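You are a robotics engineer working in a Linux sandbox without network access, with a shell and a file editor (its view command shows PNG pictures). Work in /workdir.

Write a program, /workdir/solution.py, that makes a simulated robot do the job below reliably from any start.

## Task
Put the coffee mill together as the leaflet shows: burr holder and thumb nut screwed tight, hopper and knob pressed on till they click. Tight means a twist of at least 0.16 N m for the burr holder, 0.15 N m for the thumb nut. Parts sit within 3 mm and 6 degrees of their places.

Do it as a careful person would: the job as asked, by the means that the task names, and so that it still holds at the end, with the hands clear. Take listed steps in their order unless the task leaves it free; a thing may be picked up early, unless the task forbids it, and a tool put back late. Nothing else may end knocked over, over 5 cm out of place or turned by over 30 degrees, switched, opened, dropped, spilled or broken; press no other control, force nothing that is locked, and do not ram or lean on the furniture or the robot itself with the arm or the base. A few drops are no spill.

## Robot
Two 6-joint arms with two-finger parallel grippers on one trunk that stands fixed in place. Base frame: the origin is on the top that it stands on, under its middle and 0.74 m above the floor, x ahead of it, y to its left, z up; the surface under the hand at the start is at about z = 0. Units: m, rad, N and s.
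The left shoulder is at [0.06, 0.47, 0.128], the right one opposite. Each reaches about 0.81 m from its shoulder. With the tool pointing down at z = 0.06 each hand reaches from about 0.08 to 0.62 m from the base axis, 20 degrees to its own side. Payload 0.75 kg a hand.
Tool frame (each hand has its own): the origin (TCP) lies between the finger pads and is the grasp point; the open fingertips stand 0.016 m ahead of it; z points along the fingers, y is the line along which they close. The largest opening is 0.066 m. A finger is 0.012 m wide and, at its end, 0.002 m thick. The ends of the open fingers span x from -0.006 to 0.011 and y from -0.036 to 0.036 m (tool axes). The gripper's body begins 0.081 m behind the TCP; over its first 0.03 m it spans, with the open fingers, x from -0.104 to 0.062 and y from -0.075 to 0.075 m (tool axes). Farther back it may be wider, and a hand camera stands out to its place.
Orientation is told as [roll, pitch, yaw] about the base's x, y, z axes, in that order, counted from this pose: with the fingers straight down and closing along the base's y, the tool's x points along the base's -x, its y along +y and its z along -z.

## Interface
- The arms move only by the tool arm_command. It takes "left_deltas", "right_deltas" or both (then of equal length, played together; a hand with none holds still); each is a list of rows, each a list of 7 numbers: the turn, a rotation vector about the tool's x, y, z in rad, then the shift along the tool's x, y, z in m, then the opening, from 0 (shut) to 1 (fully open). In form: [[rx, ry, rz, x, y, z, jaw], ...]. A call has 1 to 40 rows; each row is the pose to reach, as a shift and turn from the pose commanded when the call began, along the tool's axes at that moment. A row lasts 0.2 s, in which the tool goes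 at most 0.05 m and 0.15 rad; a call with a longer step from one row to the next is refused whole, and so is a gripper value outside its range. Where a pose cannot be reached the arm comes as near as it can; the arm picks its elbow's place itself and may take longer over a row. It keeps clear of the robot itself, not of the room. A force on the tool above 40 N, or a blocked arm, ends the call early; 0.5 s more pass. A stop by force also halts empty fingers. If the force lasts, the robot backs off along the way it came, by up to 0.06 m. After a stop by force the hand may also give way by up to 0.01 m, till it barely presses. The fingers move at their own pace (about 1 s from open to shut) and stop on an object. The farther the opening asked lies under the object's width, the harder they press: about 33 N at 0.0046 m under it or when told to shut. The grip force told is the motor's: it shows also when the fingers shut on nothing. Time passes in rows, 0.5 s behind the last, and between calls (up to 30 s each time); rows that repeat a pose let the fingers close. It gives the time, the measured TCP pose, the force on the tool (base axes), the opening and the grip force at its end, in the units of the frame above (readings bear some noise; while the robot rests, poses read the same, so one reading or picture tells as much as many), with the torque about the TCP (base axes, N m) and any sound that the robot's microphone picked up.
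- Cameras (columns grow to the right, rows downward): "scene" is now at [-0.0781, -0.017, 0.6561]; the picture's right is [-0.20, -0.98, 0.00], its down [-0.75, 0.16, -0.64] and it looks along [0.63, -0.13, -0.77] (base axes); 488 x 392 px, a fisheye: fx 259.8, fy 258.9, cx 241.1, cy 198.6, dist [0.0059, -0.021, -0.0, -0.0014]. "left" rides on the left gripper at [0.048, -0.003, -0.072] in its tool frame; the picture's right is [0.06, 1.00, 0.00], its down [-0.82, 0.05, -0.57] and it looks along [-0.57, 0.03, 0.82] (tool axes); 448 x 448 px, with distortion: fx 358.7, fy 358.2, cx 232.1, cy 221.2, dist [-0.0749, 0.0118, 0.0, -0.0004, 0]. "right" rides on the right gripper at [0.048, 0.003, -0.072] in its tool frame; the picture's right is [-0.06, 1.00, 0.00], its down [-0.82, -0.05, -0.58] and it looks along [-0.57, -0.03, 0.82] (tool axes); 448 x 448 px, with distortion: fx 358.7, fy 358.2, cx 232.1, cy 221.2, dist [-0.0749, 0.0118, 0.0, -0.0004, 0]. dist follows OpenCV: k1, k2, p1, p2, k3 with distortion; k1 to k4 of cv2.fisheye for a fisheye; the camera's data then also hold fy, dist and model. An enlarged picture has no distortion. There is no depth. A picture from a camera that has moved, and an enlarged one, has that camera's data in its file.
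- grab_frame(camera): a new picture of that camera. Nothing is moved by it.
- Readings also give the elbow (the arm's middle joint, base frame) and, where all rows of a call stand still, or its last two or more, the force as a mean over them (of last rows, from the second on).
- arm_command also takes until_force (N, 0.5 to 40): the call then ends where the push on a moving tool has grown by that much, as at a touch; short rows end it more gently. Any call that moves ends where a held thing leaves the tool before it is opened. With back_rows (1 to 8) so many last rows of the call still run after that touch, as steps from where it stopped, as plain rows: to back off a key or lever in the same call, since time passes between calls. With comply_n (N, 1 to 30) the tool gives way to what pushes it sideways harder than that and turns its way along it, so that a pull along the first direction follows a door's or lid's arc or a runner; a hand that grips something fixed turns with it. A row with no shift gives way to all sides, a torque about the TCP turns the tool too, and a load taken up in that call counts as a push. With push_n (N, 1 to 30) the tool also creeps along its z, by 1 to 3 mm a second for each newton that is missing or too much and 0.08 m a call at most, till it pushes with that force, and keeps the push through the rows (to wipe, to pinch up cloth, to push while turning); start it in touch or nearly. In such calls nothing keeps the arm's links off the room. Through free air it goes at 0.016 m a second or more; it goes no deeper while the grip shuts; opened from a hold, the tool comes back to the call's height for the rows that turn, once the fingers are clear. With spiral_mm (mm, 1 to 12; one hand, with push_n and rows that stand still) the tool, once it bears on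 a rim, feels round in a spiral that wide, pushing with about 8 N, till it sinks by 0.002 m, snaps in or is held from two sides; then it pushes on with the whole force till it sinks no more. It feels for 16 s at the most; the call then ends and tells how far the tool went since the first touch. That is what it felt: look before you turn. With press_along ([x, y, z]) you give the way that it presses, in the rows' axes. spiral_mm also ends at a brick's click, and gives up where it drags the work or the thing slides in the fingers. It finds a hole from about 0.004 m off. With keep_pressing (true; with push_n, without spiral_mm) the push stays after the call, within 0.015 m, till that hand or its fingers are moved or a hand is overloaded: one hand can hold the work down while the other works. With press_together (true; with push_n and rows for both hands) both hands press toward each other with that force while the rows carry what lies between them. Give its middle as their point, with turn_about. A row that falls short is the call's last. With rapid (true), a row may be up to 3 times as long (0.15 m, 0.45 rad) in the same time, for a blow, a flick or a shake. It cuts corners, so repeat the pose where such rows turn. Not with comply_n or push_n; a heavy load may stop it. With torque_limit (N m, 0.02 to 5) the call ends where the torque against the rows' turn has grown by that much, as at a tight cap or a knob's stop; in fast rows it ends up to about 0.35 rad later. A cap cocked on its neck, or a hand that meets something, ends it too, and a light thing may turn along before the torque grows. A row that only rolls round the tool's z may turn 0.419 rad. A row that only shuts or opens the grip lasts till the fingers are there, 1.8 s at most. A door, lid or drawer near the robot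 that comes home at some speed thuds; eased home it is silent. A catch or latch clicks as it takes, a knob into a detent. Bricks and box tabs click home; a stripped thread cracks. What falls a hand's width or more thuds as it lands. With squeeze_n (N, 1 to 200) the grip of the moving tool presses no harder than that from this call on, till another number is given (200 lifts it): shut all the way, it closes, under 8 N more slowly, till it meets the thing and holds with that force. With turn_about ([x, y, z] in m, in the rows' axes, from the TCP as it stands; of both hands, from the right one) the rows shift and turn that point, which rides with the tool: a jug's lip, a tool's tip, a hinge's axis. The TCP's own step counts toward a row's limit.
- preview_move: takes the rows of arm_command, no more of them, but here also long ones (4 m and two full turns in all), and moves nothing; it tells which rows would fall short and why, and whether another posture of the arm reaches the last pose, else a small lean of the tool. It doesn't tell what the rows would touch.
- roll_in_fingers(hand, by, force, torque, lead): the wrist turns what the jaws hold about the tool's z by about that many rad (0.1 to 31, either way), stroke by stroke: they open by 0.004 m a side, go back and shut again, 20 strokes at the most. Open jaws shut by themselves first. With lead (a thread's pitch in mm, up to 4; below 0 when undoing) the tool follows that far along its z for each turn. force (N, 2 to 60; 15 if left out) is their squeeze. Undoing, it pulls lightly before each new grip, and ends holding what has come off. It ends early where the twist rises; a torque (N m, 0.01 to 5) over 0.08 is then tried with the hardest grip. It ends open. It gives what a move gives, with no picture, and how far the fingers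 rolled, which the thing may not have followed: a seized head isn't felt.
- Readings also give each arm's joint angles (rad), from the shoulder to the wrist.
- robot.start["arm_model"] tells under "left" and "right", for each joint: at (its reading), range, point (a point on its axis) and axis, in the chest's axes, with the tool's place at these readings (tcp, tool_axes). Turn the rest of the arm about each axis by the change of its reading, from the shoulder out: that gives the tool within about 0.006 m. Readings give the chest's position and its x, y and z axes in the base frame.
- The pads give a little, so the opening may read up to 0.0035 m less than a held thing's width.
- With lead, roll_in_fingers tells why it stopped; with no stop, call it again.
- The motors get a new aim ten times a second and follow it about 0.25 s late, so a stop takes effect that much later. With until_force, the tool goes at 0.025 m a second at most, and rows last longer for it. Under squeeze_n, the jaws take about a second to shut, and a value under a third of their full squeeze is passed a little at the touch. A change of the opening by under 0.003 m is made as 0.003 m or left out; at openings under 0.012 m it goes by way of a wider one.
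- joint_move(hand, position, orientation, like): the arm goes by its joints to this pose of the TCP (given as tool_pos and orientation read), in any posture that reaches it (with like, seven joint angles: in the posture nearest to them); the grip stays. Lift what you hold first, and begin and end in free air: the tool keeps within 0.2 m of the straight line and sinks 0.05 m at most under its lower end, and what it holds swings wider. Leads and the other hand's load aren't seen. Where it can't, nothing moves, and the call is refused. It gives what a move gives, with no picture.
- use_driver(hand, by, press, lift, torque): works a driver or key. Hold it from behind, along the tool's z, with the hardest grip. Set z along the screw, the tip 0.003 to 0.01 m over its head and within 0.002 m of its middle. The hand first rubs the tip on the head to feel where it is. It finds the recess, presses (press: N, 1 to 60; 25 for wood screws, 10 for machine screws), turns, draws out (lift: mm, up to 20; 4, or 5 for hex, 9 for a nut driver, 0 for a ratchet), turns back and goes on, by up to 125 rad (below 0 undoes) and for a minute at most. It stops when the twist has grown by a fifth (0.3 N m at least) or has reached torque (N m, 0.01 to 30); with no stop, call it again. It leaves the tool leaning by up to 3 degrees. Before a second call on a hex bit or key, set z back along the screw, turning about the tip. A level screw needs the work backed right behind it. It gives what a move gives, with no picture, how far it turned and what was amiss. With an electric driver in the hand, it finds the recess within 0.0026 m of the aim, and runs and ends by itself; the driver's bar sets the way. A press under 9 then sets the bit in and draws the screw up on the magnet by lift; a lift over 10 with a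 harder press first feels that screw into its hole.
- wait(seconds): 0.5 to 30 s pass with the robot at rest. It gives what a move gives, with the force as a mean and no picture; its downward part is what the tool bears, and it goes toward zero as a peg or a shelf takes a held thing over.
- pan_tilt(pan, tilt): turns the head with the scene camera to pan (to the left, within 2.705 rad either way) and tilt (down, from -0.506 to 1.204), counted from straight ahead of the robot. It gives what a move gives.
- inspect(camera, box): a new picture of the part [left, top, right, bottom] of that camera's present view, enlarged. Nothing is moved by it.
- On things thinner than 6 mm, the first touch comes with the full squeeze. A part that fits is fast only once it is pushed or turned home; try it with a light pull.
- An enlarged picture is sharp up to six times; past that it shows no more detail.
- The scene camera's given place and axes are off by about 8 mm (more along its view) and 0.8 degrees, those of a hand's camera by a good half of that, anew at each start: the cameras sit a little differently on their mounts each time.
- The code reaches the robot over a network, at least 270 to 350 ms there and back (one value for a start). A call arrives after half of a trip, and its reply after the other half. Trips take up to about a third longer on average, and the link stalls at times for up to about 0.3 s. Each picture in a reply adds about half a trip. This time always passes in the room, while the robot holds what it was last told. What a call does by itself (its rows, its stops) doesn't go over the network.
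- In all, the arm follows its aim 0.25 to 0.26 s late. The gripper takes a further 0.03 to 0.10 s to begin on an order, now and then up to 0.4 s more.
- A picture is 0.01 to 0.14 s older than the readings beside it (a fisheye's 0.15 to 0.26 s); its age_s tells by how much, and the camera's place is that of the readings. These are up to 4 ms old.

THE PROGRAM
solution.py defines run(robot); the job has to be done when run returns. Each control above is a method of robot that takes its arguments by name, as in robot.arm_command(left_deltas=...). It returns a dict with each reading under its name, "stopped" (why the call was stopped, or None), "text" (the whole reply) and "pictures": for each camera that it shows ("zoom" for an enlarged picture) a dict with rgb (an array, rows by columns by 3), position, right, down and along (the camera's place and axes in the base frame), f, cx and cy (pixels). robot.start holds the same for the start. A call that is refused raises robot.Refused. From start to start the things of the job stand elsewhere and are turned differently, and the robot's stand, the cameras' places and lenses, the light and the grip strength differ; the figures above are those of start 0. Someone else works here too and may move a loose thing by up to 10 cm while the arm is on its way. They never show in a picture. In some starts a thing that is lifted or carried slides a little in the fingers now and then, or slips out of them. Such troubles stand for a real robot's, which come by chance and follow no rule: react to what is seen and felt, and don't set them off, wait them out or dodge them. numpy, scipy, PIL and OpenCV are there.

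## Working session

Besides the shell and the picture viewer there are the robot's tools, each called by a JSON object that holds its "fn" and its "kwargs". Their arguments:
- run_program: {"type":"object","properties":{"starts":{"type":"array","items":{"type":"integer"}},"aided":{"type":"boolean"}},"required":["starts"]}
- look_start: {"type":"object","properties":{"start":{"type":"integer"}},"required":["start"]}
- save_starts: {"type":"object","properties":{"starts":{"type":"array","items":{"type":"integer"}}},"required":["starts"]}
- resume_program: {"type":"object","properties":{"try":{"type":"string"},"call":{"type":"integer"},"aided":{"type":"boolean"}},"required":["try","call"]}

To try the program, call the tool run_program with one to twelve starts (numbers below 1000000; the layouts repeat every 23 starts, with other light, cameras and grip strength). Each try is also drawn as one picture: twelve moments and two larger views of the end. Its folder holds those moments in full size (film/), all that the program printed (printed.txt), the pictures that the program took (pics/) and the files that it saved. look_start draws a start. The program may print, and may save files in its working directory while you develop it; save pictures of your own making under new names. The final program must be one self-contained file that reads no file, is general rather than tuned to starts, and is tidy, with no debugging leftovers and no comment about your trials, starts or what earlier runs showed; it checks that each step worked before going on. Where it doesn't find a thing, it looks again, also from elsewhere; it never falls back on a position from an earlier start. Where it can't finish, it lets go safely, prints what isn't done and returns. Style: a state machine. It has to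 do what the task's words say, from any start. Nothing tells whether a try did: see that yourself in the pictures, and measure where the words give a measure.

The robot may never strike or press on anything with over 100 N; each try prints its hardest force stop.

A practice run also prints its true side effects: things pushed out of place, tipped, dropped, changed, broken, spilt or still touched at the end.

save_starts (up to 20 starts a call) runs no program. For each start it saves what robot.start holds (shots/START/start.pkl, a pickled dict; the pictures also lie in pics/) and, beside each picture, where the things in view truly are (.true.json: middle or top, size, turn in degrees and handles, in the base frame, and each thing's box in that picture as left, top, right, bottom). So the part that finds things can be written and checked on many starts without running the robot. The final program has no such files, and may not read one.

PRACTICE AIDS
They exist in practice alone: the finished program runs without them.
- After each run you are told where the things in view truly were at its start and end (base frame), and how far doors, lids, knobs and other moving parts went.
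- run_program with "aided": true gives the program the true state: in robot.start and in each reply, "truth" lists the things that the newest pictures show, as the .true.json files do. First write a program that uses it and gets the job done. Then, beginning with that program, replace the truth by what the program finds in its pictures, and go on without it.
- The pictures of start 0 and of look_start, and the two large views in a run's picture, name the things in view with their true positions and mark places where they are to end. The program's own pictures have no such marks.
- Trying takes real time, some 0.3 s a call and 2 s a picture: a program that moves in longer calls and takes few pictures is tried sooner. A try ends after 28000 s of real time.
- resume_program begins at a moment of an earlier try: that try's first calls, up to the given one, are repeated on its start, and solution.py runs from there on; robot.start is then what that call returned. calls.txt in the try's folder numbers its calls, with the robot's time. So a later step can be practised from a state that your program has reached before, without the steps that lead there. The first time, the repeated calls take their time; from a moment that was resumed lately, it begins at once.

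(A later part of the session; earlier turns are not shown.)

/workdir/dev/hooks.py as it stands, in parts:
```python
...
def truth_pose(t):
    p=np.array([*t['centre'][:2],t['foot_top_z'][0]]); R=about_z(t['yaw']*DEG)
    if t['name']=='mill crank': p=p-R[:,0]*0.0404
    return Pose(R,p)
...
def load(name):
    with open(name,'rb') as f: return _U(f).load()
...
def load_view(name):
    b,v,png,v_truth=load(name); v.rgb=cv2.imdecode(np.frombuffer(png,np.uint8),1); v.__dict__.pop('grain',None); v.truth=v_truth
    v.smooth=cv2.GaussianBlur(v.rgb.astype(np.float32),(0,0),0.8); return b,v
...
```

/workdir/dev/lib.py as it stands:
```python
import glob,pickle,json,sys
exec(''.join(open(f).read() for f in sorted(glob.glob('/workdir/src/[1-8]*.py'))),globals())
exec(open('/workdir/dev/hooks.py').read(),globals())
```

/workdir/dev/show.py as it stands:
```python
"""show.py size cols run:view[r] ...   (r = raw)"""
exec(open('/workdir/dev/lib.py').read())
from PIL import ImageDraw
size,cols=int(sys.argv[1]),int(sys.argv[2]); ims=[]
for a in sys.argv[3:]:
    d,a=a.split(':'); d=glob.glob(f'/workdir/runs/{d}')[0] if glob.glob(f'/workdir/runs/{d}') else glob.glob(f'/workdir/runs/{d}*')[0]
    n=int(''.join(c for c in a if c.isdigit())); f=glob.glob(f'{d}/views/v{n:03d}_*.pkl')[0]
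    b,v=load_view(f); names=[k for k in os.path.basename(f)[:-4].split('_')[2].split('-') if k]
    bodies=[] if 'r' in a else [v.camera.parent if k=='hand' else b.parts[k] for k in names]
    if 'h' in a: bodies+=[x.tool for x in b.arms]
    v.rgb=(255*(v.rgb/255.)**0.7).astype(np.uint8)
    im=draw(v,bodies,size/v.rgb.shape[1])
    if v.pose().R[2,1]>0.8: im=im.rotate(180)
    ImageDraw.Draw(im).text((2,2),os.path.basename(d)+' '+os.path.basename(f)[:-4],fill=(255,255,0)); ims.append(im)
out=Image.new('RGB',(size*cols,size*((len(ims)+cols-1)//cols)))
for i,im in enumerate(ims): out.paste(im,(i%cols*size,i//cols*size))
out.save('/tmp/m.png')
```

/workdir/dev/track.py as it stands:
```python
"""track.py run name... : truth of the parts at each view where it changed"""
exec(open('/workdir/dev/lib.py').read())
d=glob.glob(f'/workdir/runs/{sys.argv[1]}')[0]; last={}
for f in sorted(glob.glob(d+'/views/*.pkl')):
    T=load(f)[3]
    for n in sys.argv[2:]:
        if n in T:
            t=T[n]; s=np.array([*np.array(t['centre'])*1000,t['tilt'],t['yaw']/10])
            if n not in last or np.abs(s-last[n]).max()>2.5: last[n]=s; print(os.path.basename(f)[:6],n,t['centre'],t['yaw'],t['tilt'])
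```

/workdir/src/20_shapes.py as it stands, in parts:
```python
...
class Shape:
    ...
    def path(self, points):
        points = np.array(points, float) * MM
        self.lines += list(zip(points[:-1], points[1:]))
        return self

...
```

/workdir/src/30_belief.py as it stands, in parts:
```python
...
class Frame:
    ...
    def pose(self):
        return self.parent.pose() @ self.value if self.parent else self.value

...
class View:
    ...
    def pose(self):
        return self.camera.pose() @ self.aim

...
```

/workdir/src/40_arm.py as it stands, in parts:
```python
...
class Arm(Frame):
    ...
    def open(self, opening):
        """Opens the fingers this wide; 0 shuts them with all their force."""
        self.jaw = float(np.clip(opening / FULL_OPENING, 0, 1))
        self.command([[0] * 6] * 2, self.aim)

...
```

```bash
cd /workdir; dev/l 029_start27 zzzz 220 | head -120; cat runs/029_start27/printed.txt
```

```text
[ 0 0.0] STATE START jar left cpu 0
[ 2 2.0] travel left 1 5.0 [320.0, 300.0, 250.0] lean [0.0, 0.0] yaw 145.6
[ 3 5.6] travel right 1 5.0 [320.0, -300.0, 250.0] lean [0.0, 0.0] yaw -145.6
[ 7 12.1] v001_s 
[ 7 12.1] STATE SEARCH jar left cpu 1
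[ 8 12.1] finds knob:0.83@303,209 nut:0.82@394,110 holder:0.65@302,115 ring:0.56@395,200 hopper:0.49@282,108 hopper:0.49@274,98 jar:0.48@276,106 jar:0.48@277,95 nut:0.47@313,215 nut:0.47@306,117
[ 8 12.1] v002_s knob:0.98 nut:0.95 holder:0.62 holder:0.62 spin(holder):-90/0.62/0.57
[ 9 12.1] finds spindle:0.77@409,-333 hopper:0.77@381,-419 crank:0.75@319,-319 crank:0.74@310,-319 crank:0.49@300,-398 jar:0.47@378,-415
[ 9 12.1] v003_s spindle:0.77 spin(spindle):0/0.51/0.49 hopper:0.77 crank:0.75 spin(crank):0/0.58/0.02
[ 10 12.1] finds jar:0.81@388,-77
[ 10 12.1] v004_s jar:0.81
[ 11 12.1] finds 
[ 11 12.1] v005_s 
[ 12 12.1] finds ring:0.58@396,200
[ 12 12.1] v006_s holder:0.62 holder:0.63 spin(holder):0/0.62/0.58 nut:0.95 knob:0.97
[ 13 12.1] finds 
[ 13 12.1] v007_s holder:0.75 spin(holder):28/0.58/0.54 knob:0.98
[ 14 12.1] finds 
[ 14 12.1] v008_s spindle:0.77 spin(spindle):2/0.51/0.49 hopper:0.75 crank:0.77 spin(crank):0/0.58/0.02
[ 15 12.1] finds 
[ 15 12.1] v009_s crank:0.76 spin(crank):0/0.59/0.04
[ 16 12.1] finds 
[ 16 12.1] v010_s knob:0.96
[ 17 12.1] finds ring:0.47@363,472
[ 17 12.1] v011_s knob:0.96
[ 17 12.1] STATE CALIBRATE jar left cpu 28
[ 18 12.1] v012_l hand:1.00
[ 18 12.1] travel left 1 5.0 [289.4, 189.9, 173.2] lean [-9.5, 11.4] yaw 129.9
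[ 20 49.8] v013_l holder:0.31 holder:0.41 knob:0.33 knob:0.32 nut:0.46 nut:0.49
[ 20 49.8] TROUBLE the left camera shows none of the parts
[ 20 49.8] STATE RECOVER jar left cpu 31
[ 22 54.6] STATE START jar left cpu 31
[ 24 56.7] travel left 1 5.0 [320.0, 300.0, 250.0] lean [0.0, 0.0] yaw 145.6
[ 26 60.0] v014_s 
[ 26 60.0] STATE SEARCH jar left cpu 31
[ 27 60.0] finds ring:0.58@396,200
[ 27 60.0] v015_s holder:0.64 holder:0.63 spin(holder):-30/0.63/0.58 nut:0.95 knob:0.97
[ 28 60.0] finds 
[ 28 60.0] v016_s spindle:0.79 spin(spindle):2/0.51/0.49 hopper:0.79 crank:0.73 spin(crank):0/0.58/0.02
[ 29 60.0] finds 
[ 29 60.0] v017_s jar:0.82
[ 30 60.0] finds 
[ 30 60.0] v018_s 
[ 31 60.0] finds ring:0.56@396,200
[ 31 60.0] v019_s holder:0.63 holder:0.62 spin(holder):-30/0.64/0.59 nut:0.95 knob:0.97
[ 32 60.0] finds 
[ 32 60.0] v020_s holder:0.75 spin(holder):30/0.58/0.55 knob:0.98
[ 33 60.0] finds 
[ 33 60.0] v021_s spindle:0.79 spin(spindle):-14/0.51/0.49 hopper:0.86 crank:0.76 spin(crank):0/0.60/0.02
[ 34 60.0] finds 
[ 34 60.0] v022_s crank:0.74 spin(crank):0/0.60/0.05
[ 35 60.0] finds 
[ 35 60.0] v023_s knob:0.97
[ 36 60.0] finds ring:0.48@360,471
[ 36 60.0] v024_s knob:0.98
[ 36 60.0] STATE CALIBRATE jar left cpu 40
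[ 37 60.0] v025_l hand:1.00
[ 37 60.0] travel left 1 5.0 [289.5, 189.5, 173.2] lean [-9.5, 11.4] yaw 129.9
[ 39 78.4] v026_l holder:0.39 holder:0.43 knob:0.29 knob:0.28 nut:0.46 nut:0.96
[ 39 78.4] travel left 1 5.0 [376.0, 224.3, 159.6] lean [2.5, 4.4] yaw 59.9
[ 41 86.0] v027_l holder:0.72 knob:0.36 knob:0.64 nut:0.65 nut:0.68
[ 41 86.0] travel left 1 5.0 [247.7, 108.4, 159.6] lean [-4.7, -1.7] yaw -160.1
[ 43 95.1] v028_l holder:0.76 knob:0.84 nut:0.75
[ 43 95.1] travel left 1 5.0 [320.0, 300.0, 250.0] lean [0.0, 0.0] yaw 145.6
[ 45 102.2] v029_r hand:0.97
[ 45 102.2] travel right 1 5.0 [301.8, -369.5, 166.3] lean [-13.8, -5.1] yaw -159.8
[ 47 106.4] v030_r hopper:0.44 hopper:0.47 crank:0.89 spindle:0.57 spindle:0.59
[ 47 106.4] travel right 1 5.0 [316.0, -276.6, 152.1] lean [-3.2, 3.8] yaw 130.2
[ 49 113.9] v031_r hopper:0.53 hopper:0.77 crank:0.82 spindle:0.57 spindle:0.66
[ 49 113.9] travel right 1 5.0 [358.6, -451.3, 152.0] lean [0.0, -4.9] yaw -89.8
[ 51 123.1] v032_r hopper:0.48 hopper:0.62 crank:0.75 spindle:0.79
[ 51 123.1] travel right 1 5.0 [320.0, -300.0, 250.0] lean [0.0, 0.0] yaw -145.6
[ 52 130.6] STATE PREPARE jar left cpu 49
[ 52 130.6] travel left 1 5.0 [118.6, 175.3, 163.4] lean [6.8, -32.1] yaw 102.0
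[ 53 134.9] STATE PICK jar right cpu 49
[ 53 134.9] travel right 1 5.0 [388.8, -78.2, 127.7] lean [0.0, 0.0] yaw -135.0
[ 55 139.4] finds 
[ 55 139.4] v033_r jar:0.19 jar:0.35
[ 55 139.4] TROUBLE not in its place any more: jar
[ 55 139.4] STATE SEARCH jar right cpu 52
[ 55 139.4] travel left 1 5.0 [320.0, 300.0, 250.0] lean [0.0, 0.0] yaw 145.6
[ 56 146.5] travel right 1 5.0 [320.0, -300.0, 250.0] lean [0.0, 0.0] yaw -145.6
[ 58 150.9] finds ring:0.61@392,196
[ 58 150.9] v034_s holder:0.63 holder:0.62 spin(holder):-32/0.64/0.59 nut:0.34 nut:1.00 knob:0.35 knob:0.97 ring:0.64 ring:0.64 spin(ring):72/0.73/0.69
[ 59 150.9] finds 
[ 59 150.9] v035_s spindle:0.77 spin(spindle):-14/0.52/0.49 hopper:0.73 crank:0.46 crank:0.77 spin(crank):0/0.59/0.02
[ 60 150.9] finds jar:0.84@383,-80
[ 60 150.9] v036_s jar:0.85
[ 60 150.9] STATE PREPARE jar right cpu 58
[ 60 150.9] travel left 1 5.0 [118.6, 175.2, 163.4] lean [6.8, -32.1] yaw 102.0
[ 61 162.8] STATE PICK jar right cpu 58
[ 61 162.8] travel right 1 5.0 [387.8, -78.4, 127.7] lean [0.0, 0.0] yaw -135.0
[ 63 167.5] finds 
[ 63 167.5] v037_r jar:0.14 jar:0.29
[ 63 167.5] TROUBLE not in its place any more: jar
[ 63 167.5] STATE SEARCH jar right cpu 60
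[ 63 167.5] travel left 1 5.0 [320.0, 300.0, 250.0] lean [0.0, 0.0] yaw 145.6
[ 64 173.9] travel right 1 5.0 [320.0, -300.0, 250.0] lean [0.0, 0.0] yaw -145.6
[ 66 178.4] finds jar:0.48@275,93
[ 66 178.4] v038_s holder:0.60 holder:0.62 spin(holder):0/0.63/0.59 ring:0.67 ring:0.68 spin(ring):0/0.73/0.69 nut:0.98 knob:0.94
[ 67 178.4] finds 
[ 67 178.4] v039_s spindle:0.80 spin(spindle):-12/0.52/0.50 hopper:0.79 crank:0.77 spin(crank):0/0.59/0.03
[ 68 178.4] finds jar:0.84@383,-80
[ 68 178.4] v040_s jar:0.84
[ 68 178.4] STATE PREPARE jar right cpu 64
[ 68 178.4] travel left 1 5.0 [118.6, 175.2, 163.4] lean [6.8, -32.1] yaw 102.0
[ 69 188.6] STATE PICK jar right cpu 64
[ 69 188.6] travel right 1 5.0 [387.5, -78.4, 127.7] lean [0.0, -0.0] yaw -135.0
[ 71 193.1] finds 
[ 71 193.1] v041_r jar:0.14 jar:0.31
[ 71 193.1] TROUBLE not in its place any more: jar
[ 71 193.1] STATE GIVE_UP jar right cpu 66
[ 71 193.1] travel right 1 5.0 [320.0, -300.0, 250.0] lean [0.0, 0.0] yaw -145.6
[ 72 199.6] travel left 1 5.0 [320.0, 300.0, 250.0] lean [0.0, 0.0] yaw 145.6
calibrate: the left camera shows none of the parts
pick: not in its place any more: jar
pick: not in its place any more: jar
pick: not in its place any more: jar
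Not done: jar, holder, spindle, ring, hopper, crank, nut, knob
```

```bash
cd /workdir; python3 dev/show.py 440 3 029_start27:13 029_start27:26 029_start27:27 029_start27:30 029_start27:31 029_start27:33; python3 - <<'E'
exec(open('/workdir/dev/lib.py').read())
for n in (2,3,4,13,26,27,28,30,31,32,33,36,37):
    f=glob.glob(f'/workdir/runs/029_start27/views/v{n:03d}*')[0]
    b,v=load_view(f)
    o=[]
    for k,p in b.parts.items():
        if p.shape is not None and k in v.truth: o.append(f"{k} {np.round((p.pose().p-truth_pose(v.truth[k]).p)*1000,1).tolist()}")
    print(n,' '.join(o))
    print('   arms',[np.degrees(a.value).round(1).tolist() for a in b.arms],[ (a.camera.value.p-a.camera.nominal.p).round(4).tolist() for a in b.arms])
E
```

```text
2 holder [23.2, 30.2, -0.0] nut [27.3, 31.8, 0.0] knob [24.7, 33.0, 0.0]
   arms [[0.0, 0.0, 0.0, 0.0, 0.0, 0.0], [0.0, 0.0, 0.0, 0.0, 0.0, 0.0]] [[0.0, 0.0, 0.0], [0.0, 0.0, 0.0]]
3 holder [23.7, 29.3, -0.0] spindle [25.2, 23.6, -0.0] hopper [23.5, 23.7, 0.0] crank [22.7, 25.4, -0.0] nut [27.4, 31.0, 0.0] knob [24.8, 32.1, 0.0]
   arms [[0.0, 0.0, 0.0, 0.0, 0.0, 0.0], [0.0, 0.0, 0.0, 0.0, 0.0, 0.0]] [[0.0, 0.0, 0.0], [0.0, 0.0, 0.0]]
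4 jar [26.0, 26.0, 0.0] holder [23.3, 29.3, -0.0] spindle [24.8, 23.7, -0.0] hopper [23.2, 23.8, 0.0] crank [22.5, 25.4, -0.0] nut [26.9, 30.9, 0.0] knob [24.4, 32.0, -0.0]
   arms [[0.0, 0.0, 0.0, 0.0, 0.0, 0.0], [0.0, 0.0, 0.0, 0.0, 0.0, 0.0]] [[0.0, 0.0, 0.0], [0.0, 0.0, 0.0]]
13 jar [25.9, 25.9, 0.0] holder [23.5, 28.9, -0.0] spindle [24.6, 24.1, -0.0] hopper [23.2, 24.3, 0.0] crank [22.5, 25.7, -0.0] nut [26.7, 30.5, 0.0] knob [24.5, 31.5, 0.0]
   arms [[0.0, 0.0, 0.0, 0.0, 0.0, 0.0], [0.0, 0.0, 0.0, 0.0, 0.0, 0.0]] [[-0.0037, -0.0015, 0.0054], [0.0, 0.0, 0.0]]
26 jar [25.5, 25.6, -0.0] holder [23.6, 28.3, -0.0] spindle [24.3, 24.1, -0.0] hopper [23.1, 24.3, 0.0] crank [22.4, 25.6, -0.0] nut [25.1, 27.0, 0.0] knob [24.4, 30.5, 0.0]
   arms [[-0.6, 0.0, 0.3, -2.7, 1.4, 7.4], [0.0, 0.0, 0.0, 0.0, 0.0, 0.0]] [[-0.0038, -0.0015, 0.0054], [0.0, 0.0, 0.0]]
27 jar [25.2, 25.1, -0.0] holder [22.8, 27.6, -0.0] spindle [24.6, 23.8, -0.0] hopper [23.5, 24.0, 0.0] crank [22.7, 25.1, -0.0] nut [23.0, 29.9, -0.0] knob [20.5, 23.8, 0.0]
   arms [[-1.2, -0.0, 0.4, -5.5, 1.6, 0.6], [0.0, 0.0, 0.0, 0.0, 0.0, 0.0]] [[-0.0038, -0.0015, 0.0054], [0.0, 0.0, 0.0]]
28 jar [24.8, 25.1, -0.0] holder [21.9, 26.9, -0.1] spindle [24.7, 23.7, -0.0] hopper [23.9, 23.9, 0.0] crank [22.8, 24.8, -0.0] nut [22.8, 33.0, 0.0] knob [16.8, 26.4, 0.0]
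   arms [[-1.5, -0.2, 0.7, -5.4, 2.1, 1.3], [0.0, 0.0, 0.0, 0.0, 0.0, 0.0]] [[-0.0038, -0.0016, 0.0055], [0.0, 0.0, 0.0]]
30 jar [24.4, 24.3, -0.0] holder [21.7, 26.4, -0.1] spindle [24.4, 22.5, -0.0] hopper [23.0, 22.9, 0.0] crank [21.4, 24.0, 0.0] nut [22.6, 32.3, 0.0] knob [16.6, 25.8, 0.0]
   arms [[-1.5, -0.2, 0.7, -5.4, 2.1, 1.3], [0.6, 0.1, -1.1, 2.9, -4.0, -1.5]] [[-0.0038, -0.0016, 0.0055], [-0.0047, -0.0025, -0.0024]]
31 jar [23.7, 23.7, -0.0] holder [21.3, 25.9, -0.1] spindle [22.0, 21.2, -0.0] hopper [21.2, 22.9, 0.0] crank [20.6, 23.0, 0.0] nut [22.1, 31.7, 0.0] knob [16.3, 25.3, 0.0]
   arms [[-1.4, -0.1, 0.6, -5.3, 2.1, 1.2], [0.5, 0.8, -1.6, 2.7, -3.5, -2.1]] [[-0.0038, -0.0016, 0.0055], [-0.0046, -0.0024, -0.0024]]
32 jar [23.4, 23.4, -0.0] holder [21.1, 25.7, -0.1] spindle [20.9, 22.3, 0.0] hopper [19.6, 19.6, 0.0] crank [20.0, 22.5, -0.0] nut [21.9, 31.5, 0.0] knob [16.2, 25.1, 0.0]
   arms [[-1.4, -0.1, 0.6, -5.3, 2.1, 1.2], [0.6, 1.0, -1.7, 2.8, -3.3, -1.8]] [[-0.0038, -0.0016, 0.0055], [-0.0046, -0.0025, -0.0023]]
33 holder [21.1, 25.7, -0.1] spindle [20.9, 22.3, 0.0] hopper [19.6, 19.6, 0.0] crank [20.0, 22.5, -0.0] nut [21.9, 31.5, 0.0] knob [16.2, 25.1, 0.0]
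   arms [[-1.4, -0.1, 0.6, -5.3, 2.1, 1.2], [0.6, 1.0, -1.7, 2.8, -3.3, -1.8]] [[-0.0038, -0.0016, 0.0055], [-0.0046, -0.0025, -0.0023]]
36 jar [22.4, 23.2, 0.0] holder [20.7, 26.0, -0.1] spindle [20.8, 22.0, 0.2] ring [24.7, 30.1, 0.0] hopper [20.4, 21.2, -0.1] crank [19.6, 23.0, -0.1] nut [23.3, 27.7, -0.0] knob [21.3, 28.2, 0.0]
   arms [[-1.3, -0.1, 0.6, -5.4, 2.1, 0.9], [0.8, 1.2, -1.7, 2.7, -3.2, -1.7]] [[-0.0038, -0.0016, 0.0055], [-0.0047, -0.0025, -0.0023]]
37 holder [20.7, 26.0, -0.1] spindle [20.8, 22.0, 0.2] ring [24.7, 30.1, 0.0] hopper [20.4, 21.2, -0.1] crank [19.6, 23.0, -0.1] nut [23.3, 27.7, -0.0] knob [21.3, 28.2, 0.0]
   arms [[-1.3, -0.1, 0.6, -5.4, 2.1, 0.9], [0.8, 1.2, -1.7, 2.7, -3.2, -1.7]] [[-0.0038, -0.0016, 0.0055], [-0.0047, -0.0025, -0.0023]]
```

View /tmp/m.png

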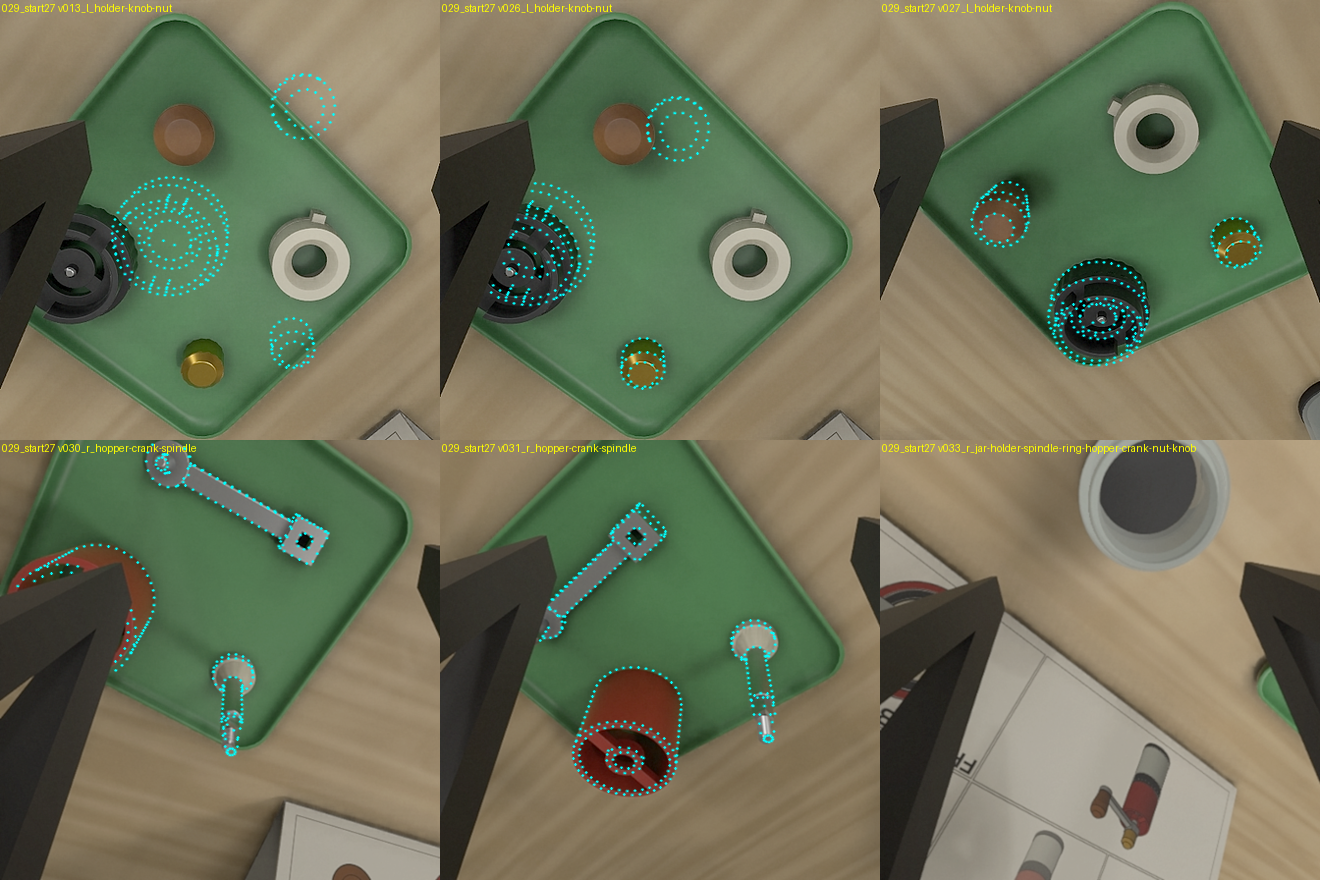

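```bash
cd /workdir; cat > dev/t_head.py <<'E'
exec(open('/workdir/dev/lib.py').read())
for d in sorted(glob.glob('/workdir/runs/'+sys.argv[1]+'*')):
    fs=sorted(glob.glob(d+'/views/v*'))
    T={}
    first=None
    for i,f in enumerate(fs[:60]):
        b,v,_,t=load(f); 
        for k in t: T.setdefault(k,t[k])
        if '_hand' in f and first is None: first=b
        if first is not None and 'jar' in os.path.basename(f) and '_s_' not in f: break
    def err(b):
        e=np.array([(p.pose().p-truth_pose(T[k]).p)[:2]*1000 for k,p in b.parts.items() if p.shape is not None and k in T]); return e
    b2=load(fs[i-1])[0]
    e,e2=err(first),err(b2)
    print(os.path.basename(d),'head',e.mean(0).round(1),e.std(0).round(1),'after cal',e2.mean(0).round(1),e2.std(0).round(1),[np.degrees(a.value).round(1).tolist() for a in b2.arms])
E
python3 dev/t_head.py 029; python3 dev/t_head.py 028
```

```text
029_start23 head [6.2 8.3] [2.2 3.7] after cal [4.6 7.5] [1.6 3.2] [[0.2, 0.7, -0.2, -3.6, 0.4, -1.3], [0.5, 0.9, -0.6, 0.8, -0.4, -3.2]]
029_start24 head [-6.1 17.4] [1.4 2.7] after cal [-4.  13.4] [1.  2.6] [[-0.8, -0.5, 1.0, 1.6, 1.6, 0.7], [1.4, -0.5, 0.5, 2.5, -0.6, -0.5]]
029_start25 head [-21.1   7. ] [2.5 2.5] after cal [-17.5   5.5] [2.2 2.4] [[0.8, -0.7, 1.2, 2.6, 0.6, 4.1], [1.5, -0.5, 0.7, 0.5, 1.4, 1.9]]
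029_start26 head [-16.5   6.4] [1.4 2.8] after cal [-14.    4.9] [1.2 2.4] [[0.3, -0.7, 1.2, 2.2, 0.8, 2.1], [1.6, -0.1, 0.2, -0.8, 0.1, -3.1]]
029_start27 head [24.4 27.3] [1.4 2.8] after cal [20.5 24.3] [2.1 3.5] [[-1.4, -0.1, 0.6, -5.3, 2.1, 1.2], [0.6, 1.0, -1.7, 2.8, -3.3, -1.8]]
029_start28 head [ 6.7 -4. ] [0.4 2.1] after cal [ 5.2 -2.3] [0.7 2.2] [[0.1, 0.5, -0.4, 0.7, -1.8, -2.0], [-1.4, 0.3, -0.2, 3.1, -0.3, 2.3]]
029_start29 head [ 1.6 13.9] [3.7 2.3] after cal [ 1.3 10.1] [1.4 1.9] [[-1.4, -0.3, 0.6, 1.9, 1.6, -0.7], [1.1, 0.2, -0.3, 1.7, -0.2, 1.7]]
029_start30 head [9.  7.9] [1.  2.6] after cal [6.8 5.8] [0.8 2.2] [[-1.9, 0.3, -0.1, 3.4, 0.3, -1.5], [0.3, 1.2, -1.1, 0.9, -0.7, -1.4]]
029_start32 head [-9.2 13.9] [3.2 2.8] after cal [-7.9 11.3] [2.  2.3] [[0.5, -0.5, 0.9, -0.9, -0.0, -0.4], [0.1, 0.1, 0.2, 5.0, 2.0, 0.1]]
029_start33 head [-5.   6.4] [3.6 2.1] after cal [-3.2  4.9] [1.7 2. ] [[0.1, -0.2, 0.6, 0.8, -0.7, 1.2], [0.5, -0.3, 0.4, 2.3, -0.4, 2.0]]
029_start34 head [ 4.6 -4.3] [0.5 1.5] after cal [ 4.4 -2.9] [0.7 1.4] [[0.5, 0.6, -0.4, -1.2, -1.5, 1.4], [-0.3, -0.1, 0.1, 0.1, -1.7, 3.0]]
029_start45 head [-4.8 -2.1] [1.2 1.8] after cal [-3.8 -2.4] [0.7 1.5] [[0.4, 0.3, 0.1, 1.2, -1.3, 1.4], [0.6, -0.5, 0.5, -2.1, 0.2, 0.3]]
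028_start0 head [-1.3  1. ] [1.7 2.6] after cal [-2.8  1.4] [1.  2.4] [[0.8, 0.5, 0.2, -3.3, 0.2, -1.4], [0.1, 0.4, -0.3, 0.5, 1.1, -3.1]]
028_start13 head [-2.2  1.2] [1.5 2.2] after cal [-1.3  1.1] [1.6 2.3] [[0.3, 0.1, 0.2, 0.2, -1.1, 2.6], [-0.0, 0.1, -0.1, 1.2, 0.1, -4.2]]
028_start2 head [-1.5  0.7] [0.7 1.9] after cal [-2.1  0.1] [0.5 1.7] [[0.0, 0.1, 0.1, 1.7, -0.7, 4.0], [0.0, 0.2, -0.1, -0.1, 1.0, 2.0]]
028_start6 head [-1.9  0.8] [1.3 2.1] after cal [-2.1  0.4] [1.6 2. ] [[-0.8, -0.1, 0.3, 2.5, 1.0, 0.1], [-0.0, -0.0, -0.1, 0.9, -0.0, 1.2]]
028_start8 head [-1.8  0.8] [1.6 2. ] after cal [-1.3  1.6] [1.7 2.3] [[0.5, 0.0, 0.1, -0.9, -0.7, 1.1], [-0.2, -0.0, 0.0, 1.5, -0.3, 3.1]]
028_start9 head [-1.8  1. ] [1.4 2.3] after cal [-2.5  2.2] [1.3 2.8] [[0.7, 0.1, 0.1, -1.1, -0.8, 0.2], [-0.9, 0.4, -0.2, 3.9, 1.6, -0.0]]
```

```bash
cd /workdir; dev/l 029_start29 'travel' 200 | sed -n '25,140p'; cat runs/029_start29/printed.txt
```

```text
[ 36 112.3] width jar 0.0478 32.6
[ 37 112.3] v016_r jar:0.91
[ 37 112.3] STATE INSERT jar right cpu 30
[ 39 119.6] v017_l jar:0.34 jar:0.37
[ 40 119.6] v018_r jar:0.91
[ 45 133.6] v019_l jar:0.39 jar:0.41
[ 46 133.6] v020_r jar:0.89
[ 46 133.6] line_up 5 [-0.1, -0.2, 5.3] lean [0.0, -0.0] yaw -45.0 want 315
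[ 48 140.4] v021_l jar:0.44 jar:0.44
[ 48 140.4] lower 2.2 [0.3, -0.1, 1.8] lean [0.0, -0.0] yaw -45.1 F [0.2, 2.6, 0.7] T [-0.16, 0.05, 0.06]
[ 50 145.8] v022_l jar:0.46 jar:0.47
[ 50 145.8] lower -0.5 [0.9, -0.1, 1.5] lean [-0.2, -0.0] yaw -44.8 F [-0.9, -4.2, -3.2] T [0.11, -0.04, 0.03]
[ 53 155.9] STATE CHECK jar right cpu 48
[ 54 155.9] v023_l jar:0.39 jar:0.36
[ 55 155.9] v024_r jar:0.86
[ 55 155.9] SEATING jar False [0.2, 0.5, 1.7] lean [1.0, -0.3] yaw -44.8
[ 55 155.9] STATE PREPARE holder right cpu 53
[ 55 155.9] STATE PICK holder right cpu 53
[ 57 165.8] finds holder:0.74@293,28
[ 57 165.8] v025_r holder:0.09 holder:0.08 ring:0.56 ring:0.92 spin(ring):0/0.72/0.69 nut:0.98 holder:0.74 spin(holder):68/0.68/0.61
[ 60 175.8] v026_r holder:0.72
[ 62 178.8] v027_r holder:0.74
[ 64 181.9] v028_r holder:0.73
[ 67 187.9] miss grip right [-0.06 -0.93 -1.53] [-0.21 0.09 0.02] F [1.5, 1.2, -1.0] T [0.03, -0.01, 0.0]
[ 68 189.5] width holder 0.0485 32.8
[ 69 189.5] v029_r holder:0.68
[ 69 189.5] STATE INSERT holder right cpu 60
[ 71] stopped: stopped in row 17 (right hand): the held thing left the tool; the commanded pose is now the measured one heard: None
[ 72 199.3] TROUBLE the holder has left the right hand
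[ 72 199.3] STATE RECOVER holder right cpu 60
[ 74 202.6] STATE CHECK holder right cpu 60
[ 74 202.6] STATE PREPARE holder right cpu 60
[ 74 202.6] STATE SEARCH holder right cpu 60
[ 77 213.4] finds holder:0.48@279,38
[ 77 213.4] v030_s ring:0.91 spin(ring):0/0.76/0.71 nut:0.97 knob:0.62 knob:0.97
[ 78 213.4] finds 
[ 78 213.4] v031_s spindle:0.81 spin(spindle):10/0.54/0.52 hopper:0.96 crank:0.81 spin(crank):0/0.61/0.03
[ 79 213.4] finds 
[ 79 213.4] v032_s nut:0.96
[ 80 213.4] finds 
[ 80 213.4] v033_s nut:0.98
[ 81 213.4] finds 
[ 81 213.4] v034_s ring:0.93 spin(ring):0/0.76/0.72 knob:0.97
[ 82 213.4] finds holder:0.45@270,37
[ 82 213.4] v035_s knob:0.99
[ 83 213.4] finds 
[ 83 213.4] v036_s spindle:0.79 spin(spindle):8/0.55/0.53 hopper:0.95 crank:0.82 spin(crank):0/0.60/0.03
[ 84 213.4] finds 
[ 84 213.4] v037_s crank:0.80 spin(crank):0/0.60/0.05
[ 85 213.4] finds 
[ 85 213.4] v038_s 
[ 86 213.4] finds 
[ 86 213.4] v039_s 
[ 88 231.2] finds 
[ 88 231.2] v040_l 
[ 90 235.6] finds holder:0.62@275,38
[ 90 235.6] v041_l ring:0.94 spin(ring):0/0.81/0.77 nut:0.96 knob:0.99 holder:0.62 holder:0.63 spin(holder):20/0.59/0.53
[ 91 241.4] STATE PREPARE holder right cpu 73
[ 92 246.2] STATE PICK holder left cpu 73
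[ 94 251.6] finds holder:0.49@277,36
[ 94 251.6] v042_l holder:0.48 holder:0.50
[ 94 251.6] TROUBLE not in its place any more: holder
[ 94 251.6] STATE SEARCH holder left cpu 75
[ 97 263.9] finds holder:0.46@279,38
[ 97 263.9] v043_s ring:0.93 spin(ring):0/0.77/0.72 nut:0.99 knob:0.98
[ 98 263.9] finds 
[ 98 263.9] v044_s spindle:0.81 spin(spindle):10/0.55/0.53 hopper:0.96 crank:0.81 spin(crank):0/0.61/0.03
[ 99 263.9] finds 
[ 99 263.9] v045_s nut:0.95
[100 263.9] finds 
[100 263.9] v046_s nut:0.98
[101 263.9] finds holder:0.49@272,36
[101 263.9] v047_s ring:0.93 spin(ring):0/0.76/0.72 knob:0.96
[102 263.9] finds 
[102 263.9] v048_s knob:0.97
[103 263.9] finds 
[103 263.9] v049_s spindle:0.82 spin(spindle):8/0.56/0.53 hopper:0.96 crank:0.82 spin(crank):0/0.60/0.03
[104 263.9] finds 
[104 263.9] v050_s crank:0.79 spin(crank):0/0.60/0.05
[105 263.9] finds 
[105 263.9] v051_s 
[106 263.9] finds holder:0.46@329,487
[106 263.9] v052_s 
[108 280.4] finds 
[108 280.4] v053_l 
[110 284.6] finds holder:0.61@276,38
[110 284.6] v054_l ring:0.94 spin(ring):0/0.81/0.78 nut:0.95 knob:0.99 holder:0.61 holder:0.60 spin(holder):20/0.59/0.54
[111 290.7] STATE PREPARE holder left cpu 87
[112 295.1] STATE PICK holder left cpu 87
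[114 300.6] finds holder:0.49@276,36
[114 300.6] v055_l holder:0.48 holder:0.50
[114 300.6] TROUBLE not in its place any more: holder
[114 300.6] STATE SEARCH holder left cpu 88
[117 312.7] finds holder:0.48@279,38
[117 312.7] v056_s ring:0.93 spin(ring):2/0.77/0.73 nut:0.99 knob:0.98
[118 312.7] finds 
[118 312.7] v057_s spindle:0.83 spin(spindle):8/0.55/0.52 hopper:0.96 crank:0.81 spin(crank):0/0.61/0.04
[119 312.7] finds 
[119 312.7] v058_s nut:0.94
[120 312.7] finds 
[120 312.7] v059_s nut:0.98
[121 312.7] finds holder:0.48@272,36
[121 312.7] v060_s ring:0.93 spin(ring):2/0.76/0.72 knob:0.96
[122 312.7] finds holder:0.45@274,40
[122 312.7] v061_s knob:1.00
[123 312.7] finds 
[123 312.7] v062_s spindle:0.82 spin(spindle):12/0.56/0.53 hopper:0.95 crank:0.81 spin(crank):0/0.60/0.03
[124 312.7] finds 
[124 312.7] v063_s crank:0.80 spin(crank):0/0.60/0.05
[125 312.7] finds 
[125 312.7] v064_s 
[126 312.7] finds 
[126 312.7] v065_s 
[128 328.7] finds 
[128 328.7] v066_l 
[130 332.9] finds holder:0.59@275,37
insert: the holder has left the right hand
pick: not in its place any more: holder
pick: not in its place any more: holder
pick: the holder is not under the left hand
Not done: holder, spindle, ring, hopper, crank, nut, knob
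```

```bash
cd /workdir; python3 dev/show.py 440 3 029_start29:17 029_start29:29 029_start29:30r 029_start29:41 029_start29:42r 029_start29:25; python3 dev/track.py 029_start29 holder knob; grep -n -A12 -e '--- 71 ' runs/029_start29/replies.txt | cut -c1-200
```

```text
v001_s holder [0.247, -0.01, 0.019] 63.0 0
v001_s knob [0.285, 0.072, 0.021] 63.0 0
v025_r holder [0.296, 0.021, 0.019] 61.0 0
v030_s holder [0.277, 0.032, 0.019] -162.0 180
v030_s knob [0.287, 0.078, 0.021] 66.0 0
946:--- 71 arm_command {'right_deltas': 23}
947-t: 198.3
948-left_tool_pos: [0.1053, 0.161, 0.1672]
949-left_orientation: [0.028, -0.647, -1.412]
950-left_wrist_force: [-0.2, 0.3, 0.8]
951-left_wrist_torque: [0.02, 0.0, 0.0]
952-left_grip_width: 0.066
953-left_gripper_force: 0.1
954-left_joint angles: [1.463, -0.506, 0.0, 2.391, -0.099, 0.614, 0.122]
955-left_elbow: [0.0499, 0.563, 0.419]
956-right_tool_pos: [0.1694, -0.0017, 0.1462]
957-right_orientation: [0.0, -0.016, 0.042]
958-right_wrist_force: [1.1, 3.3, 0.5]
```

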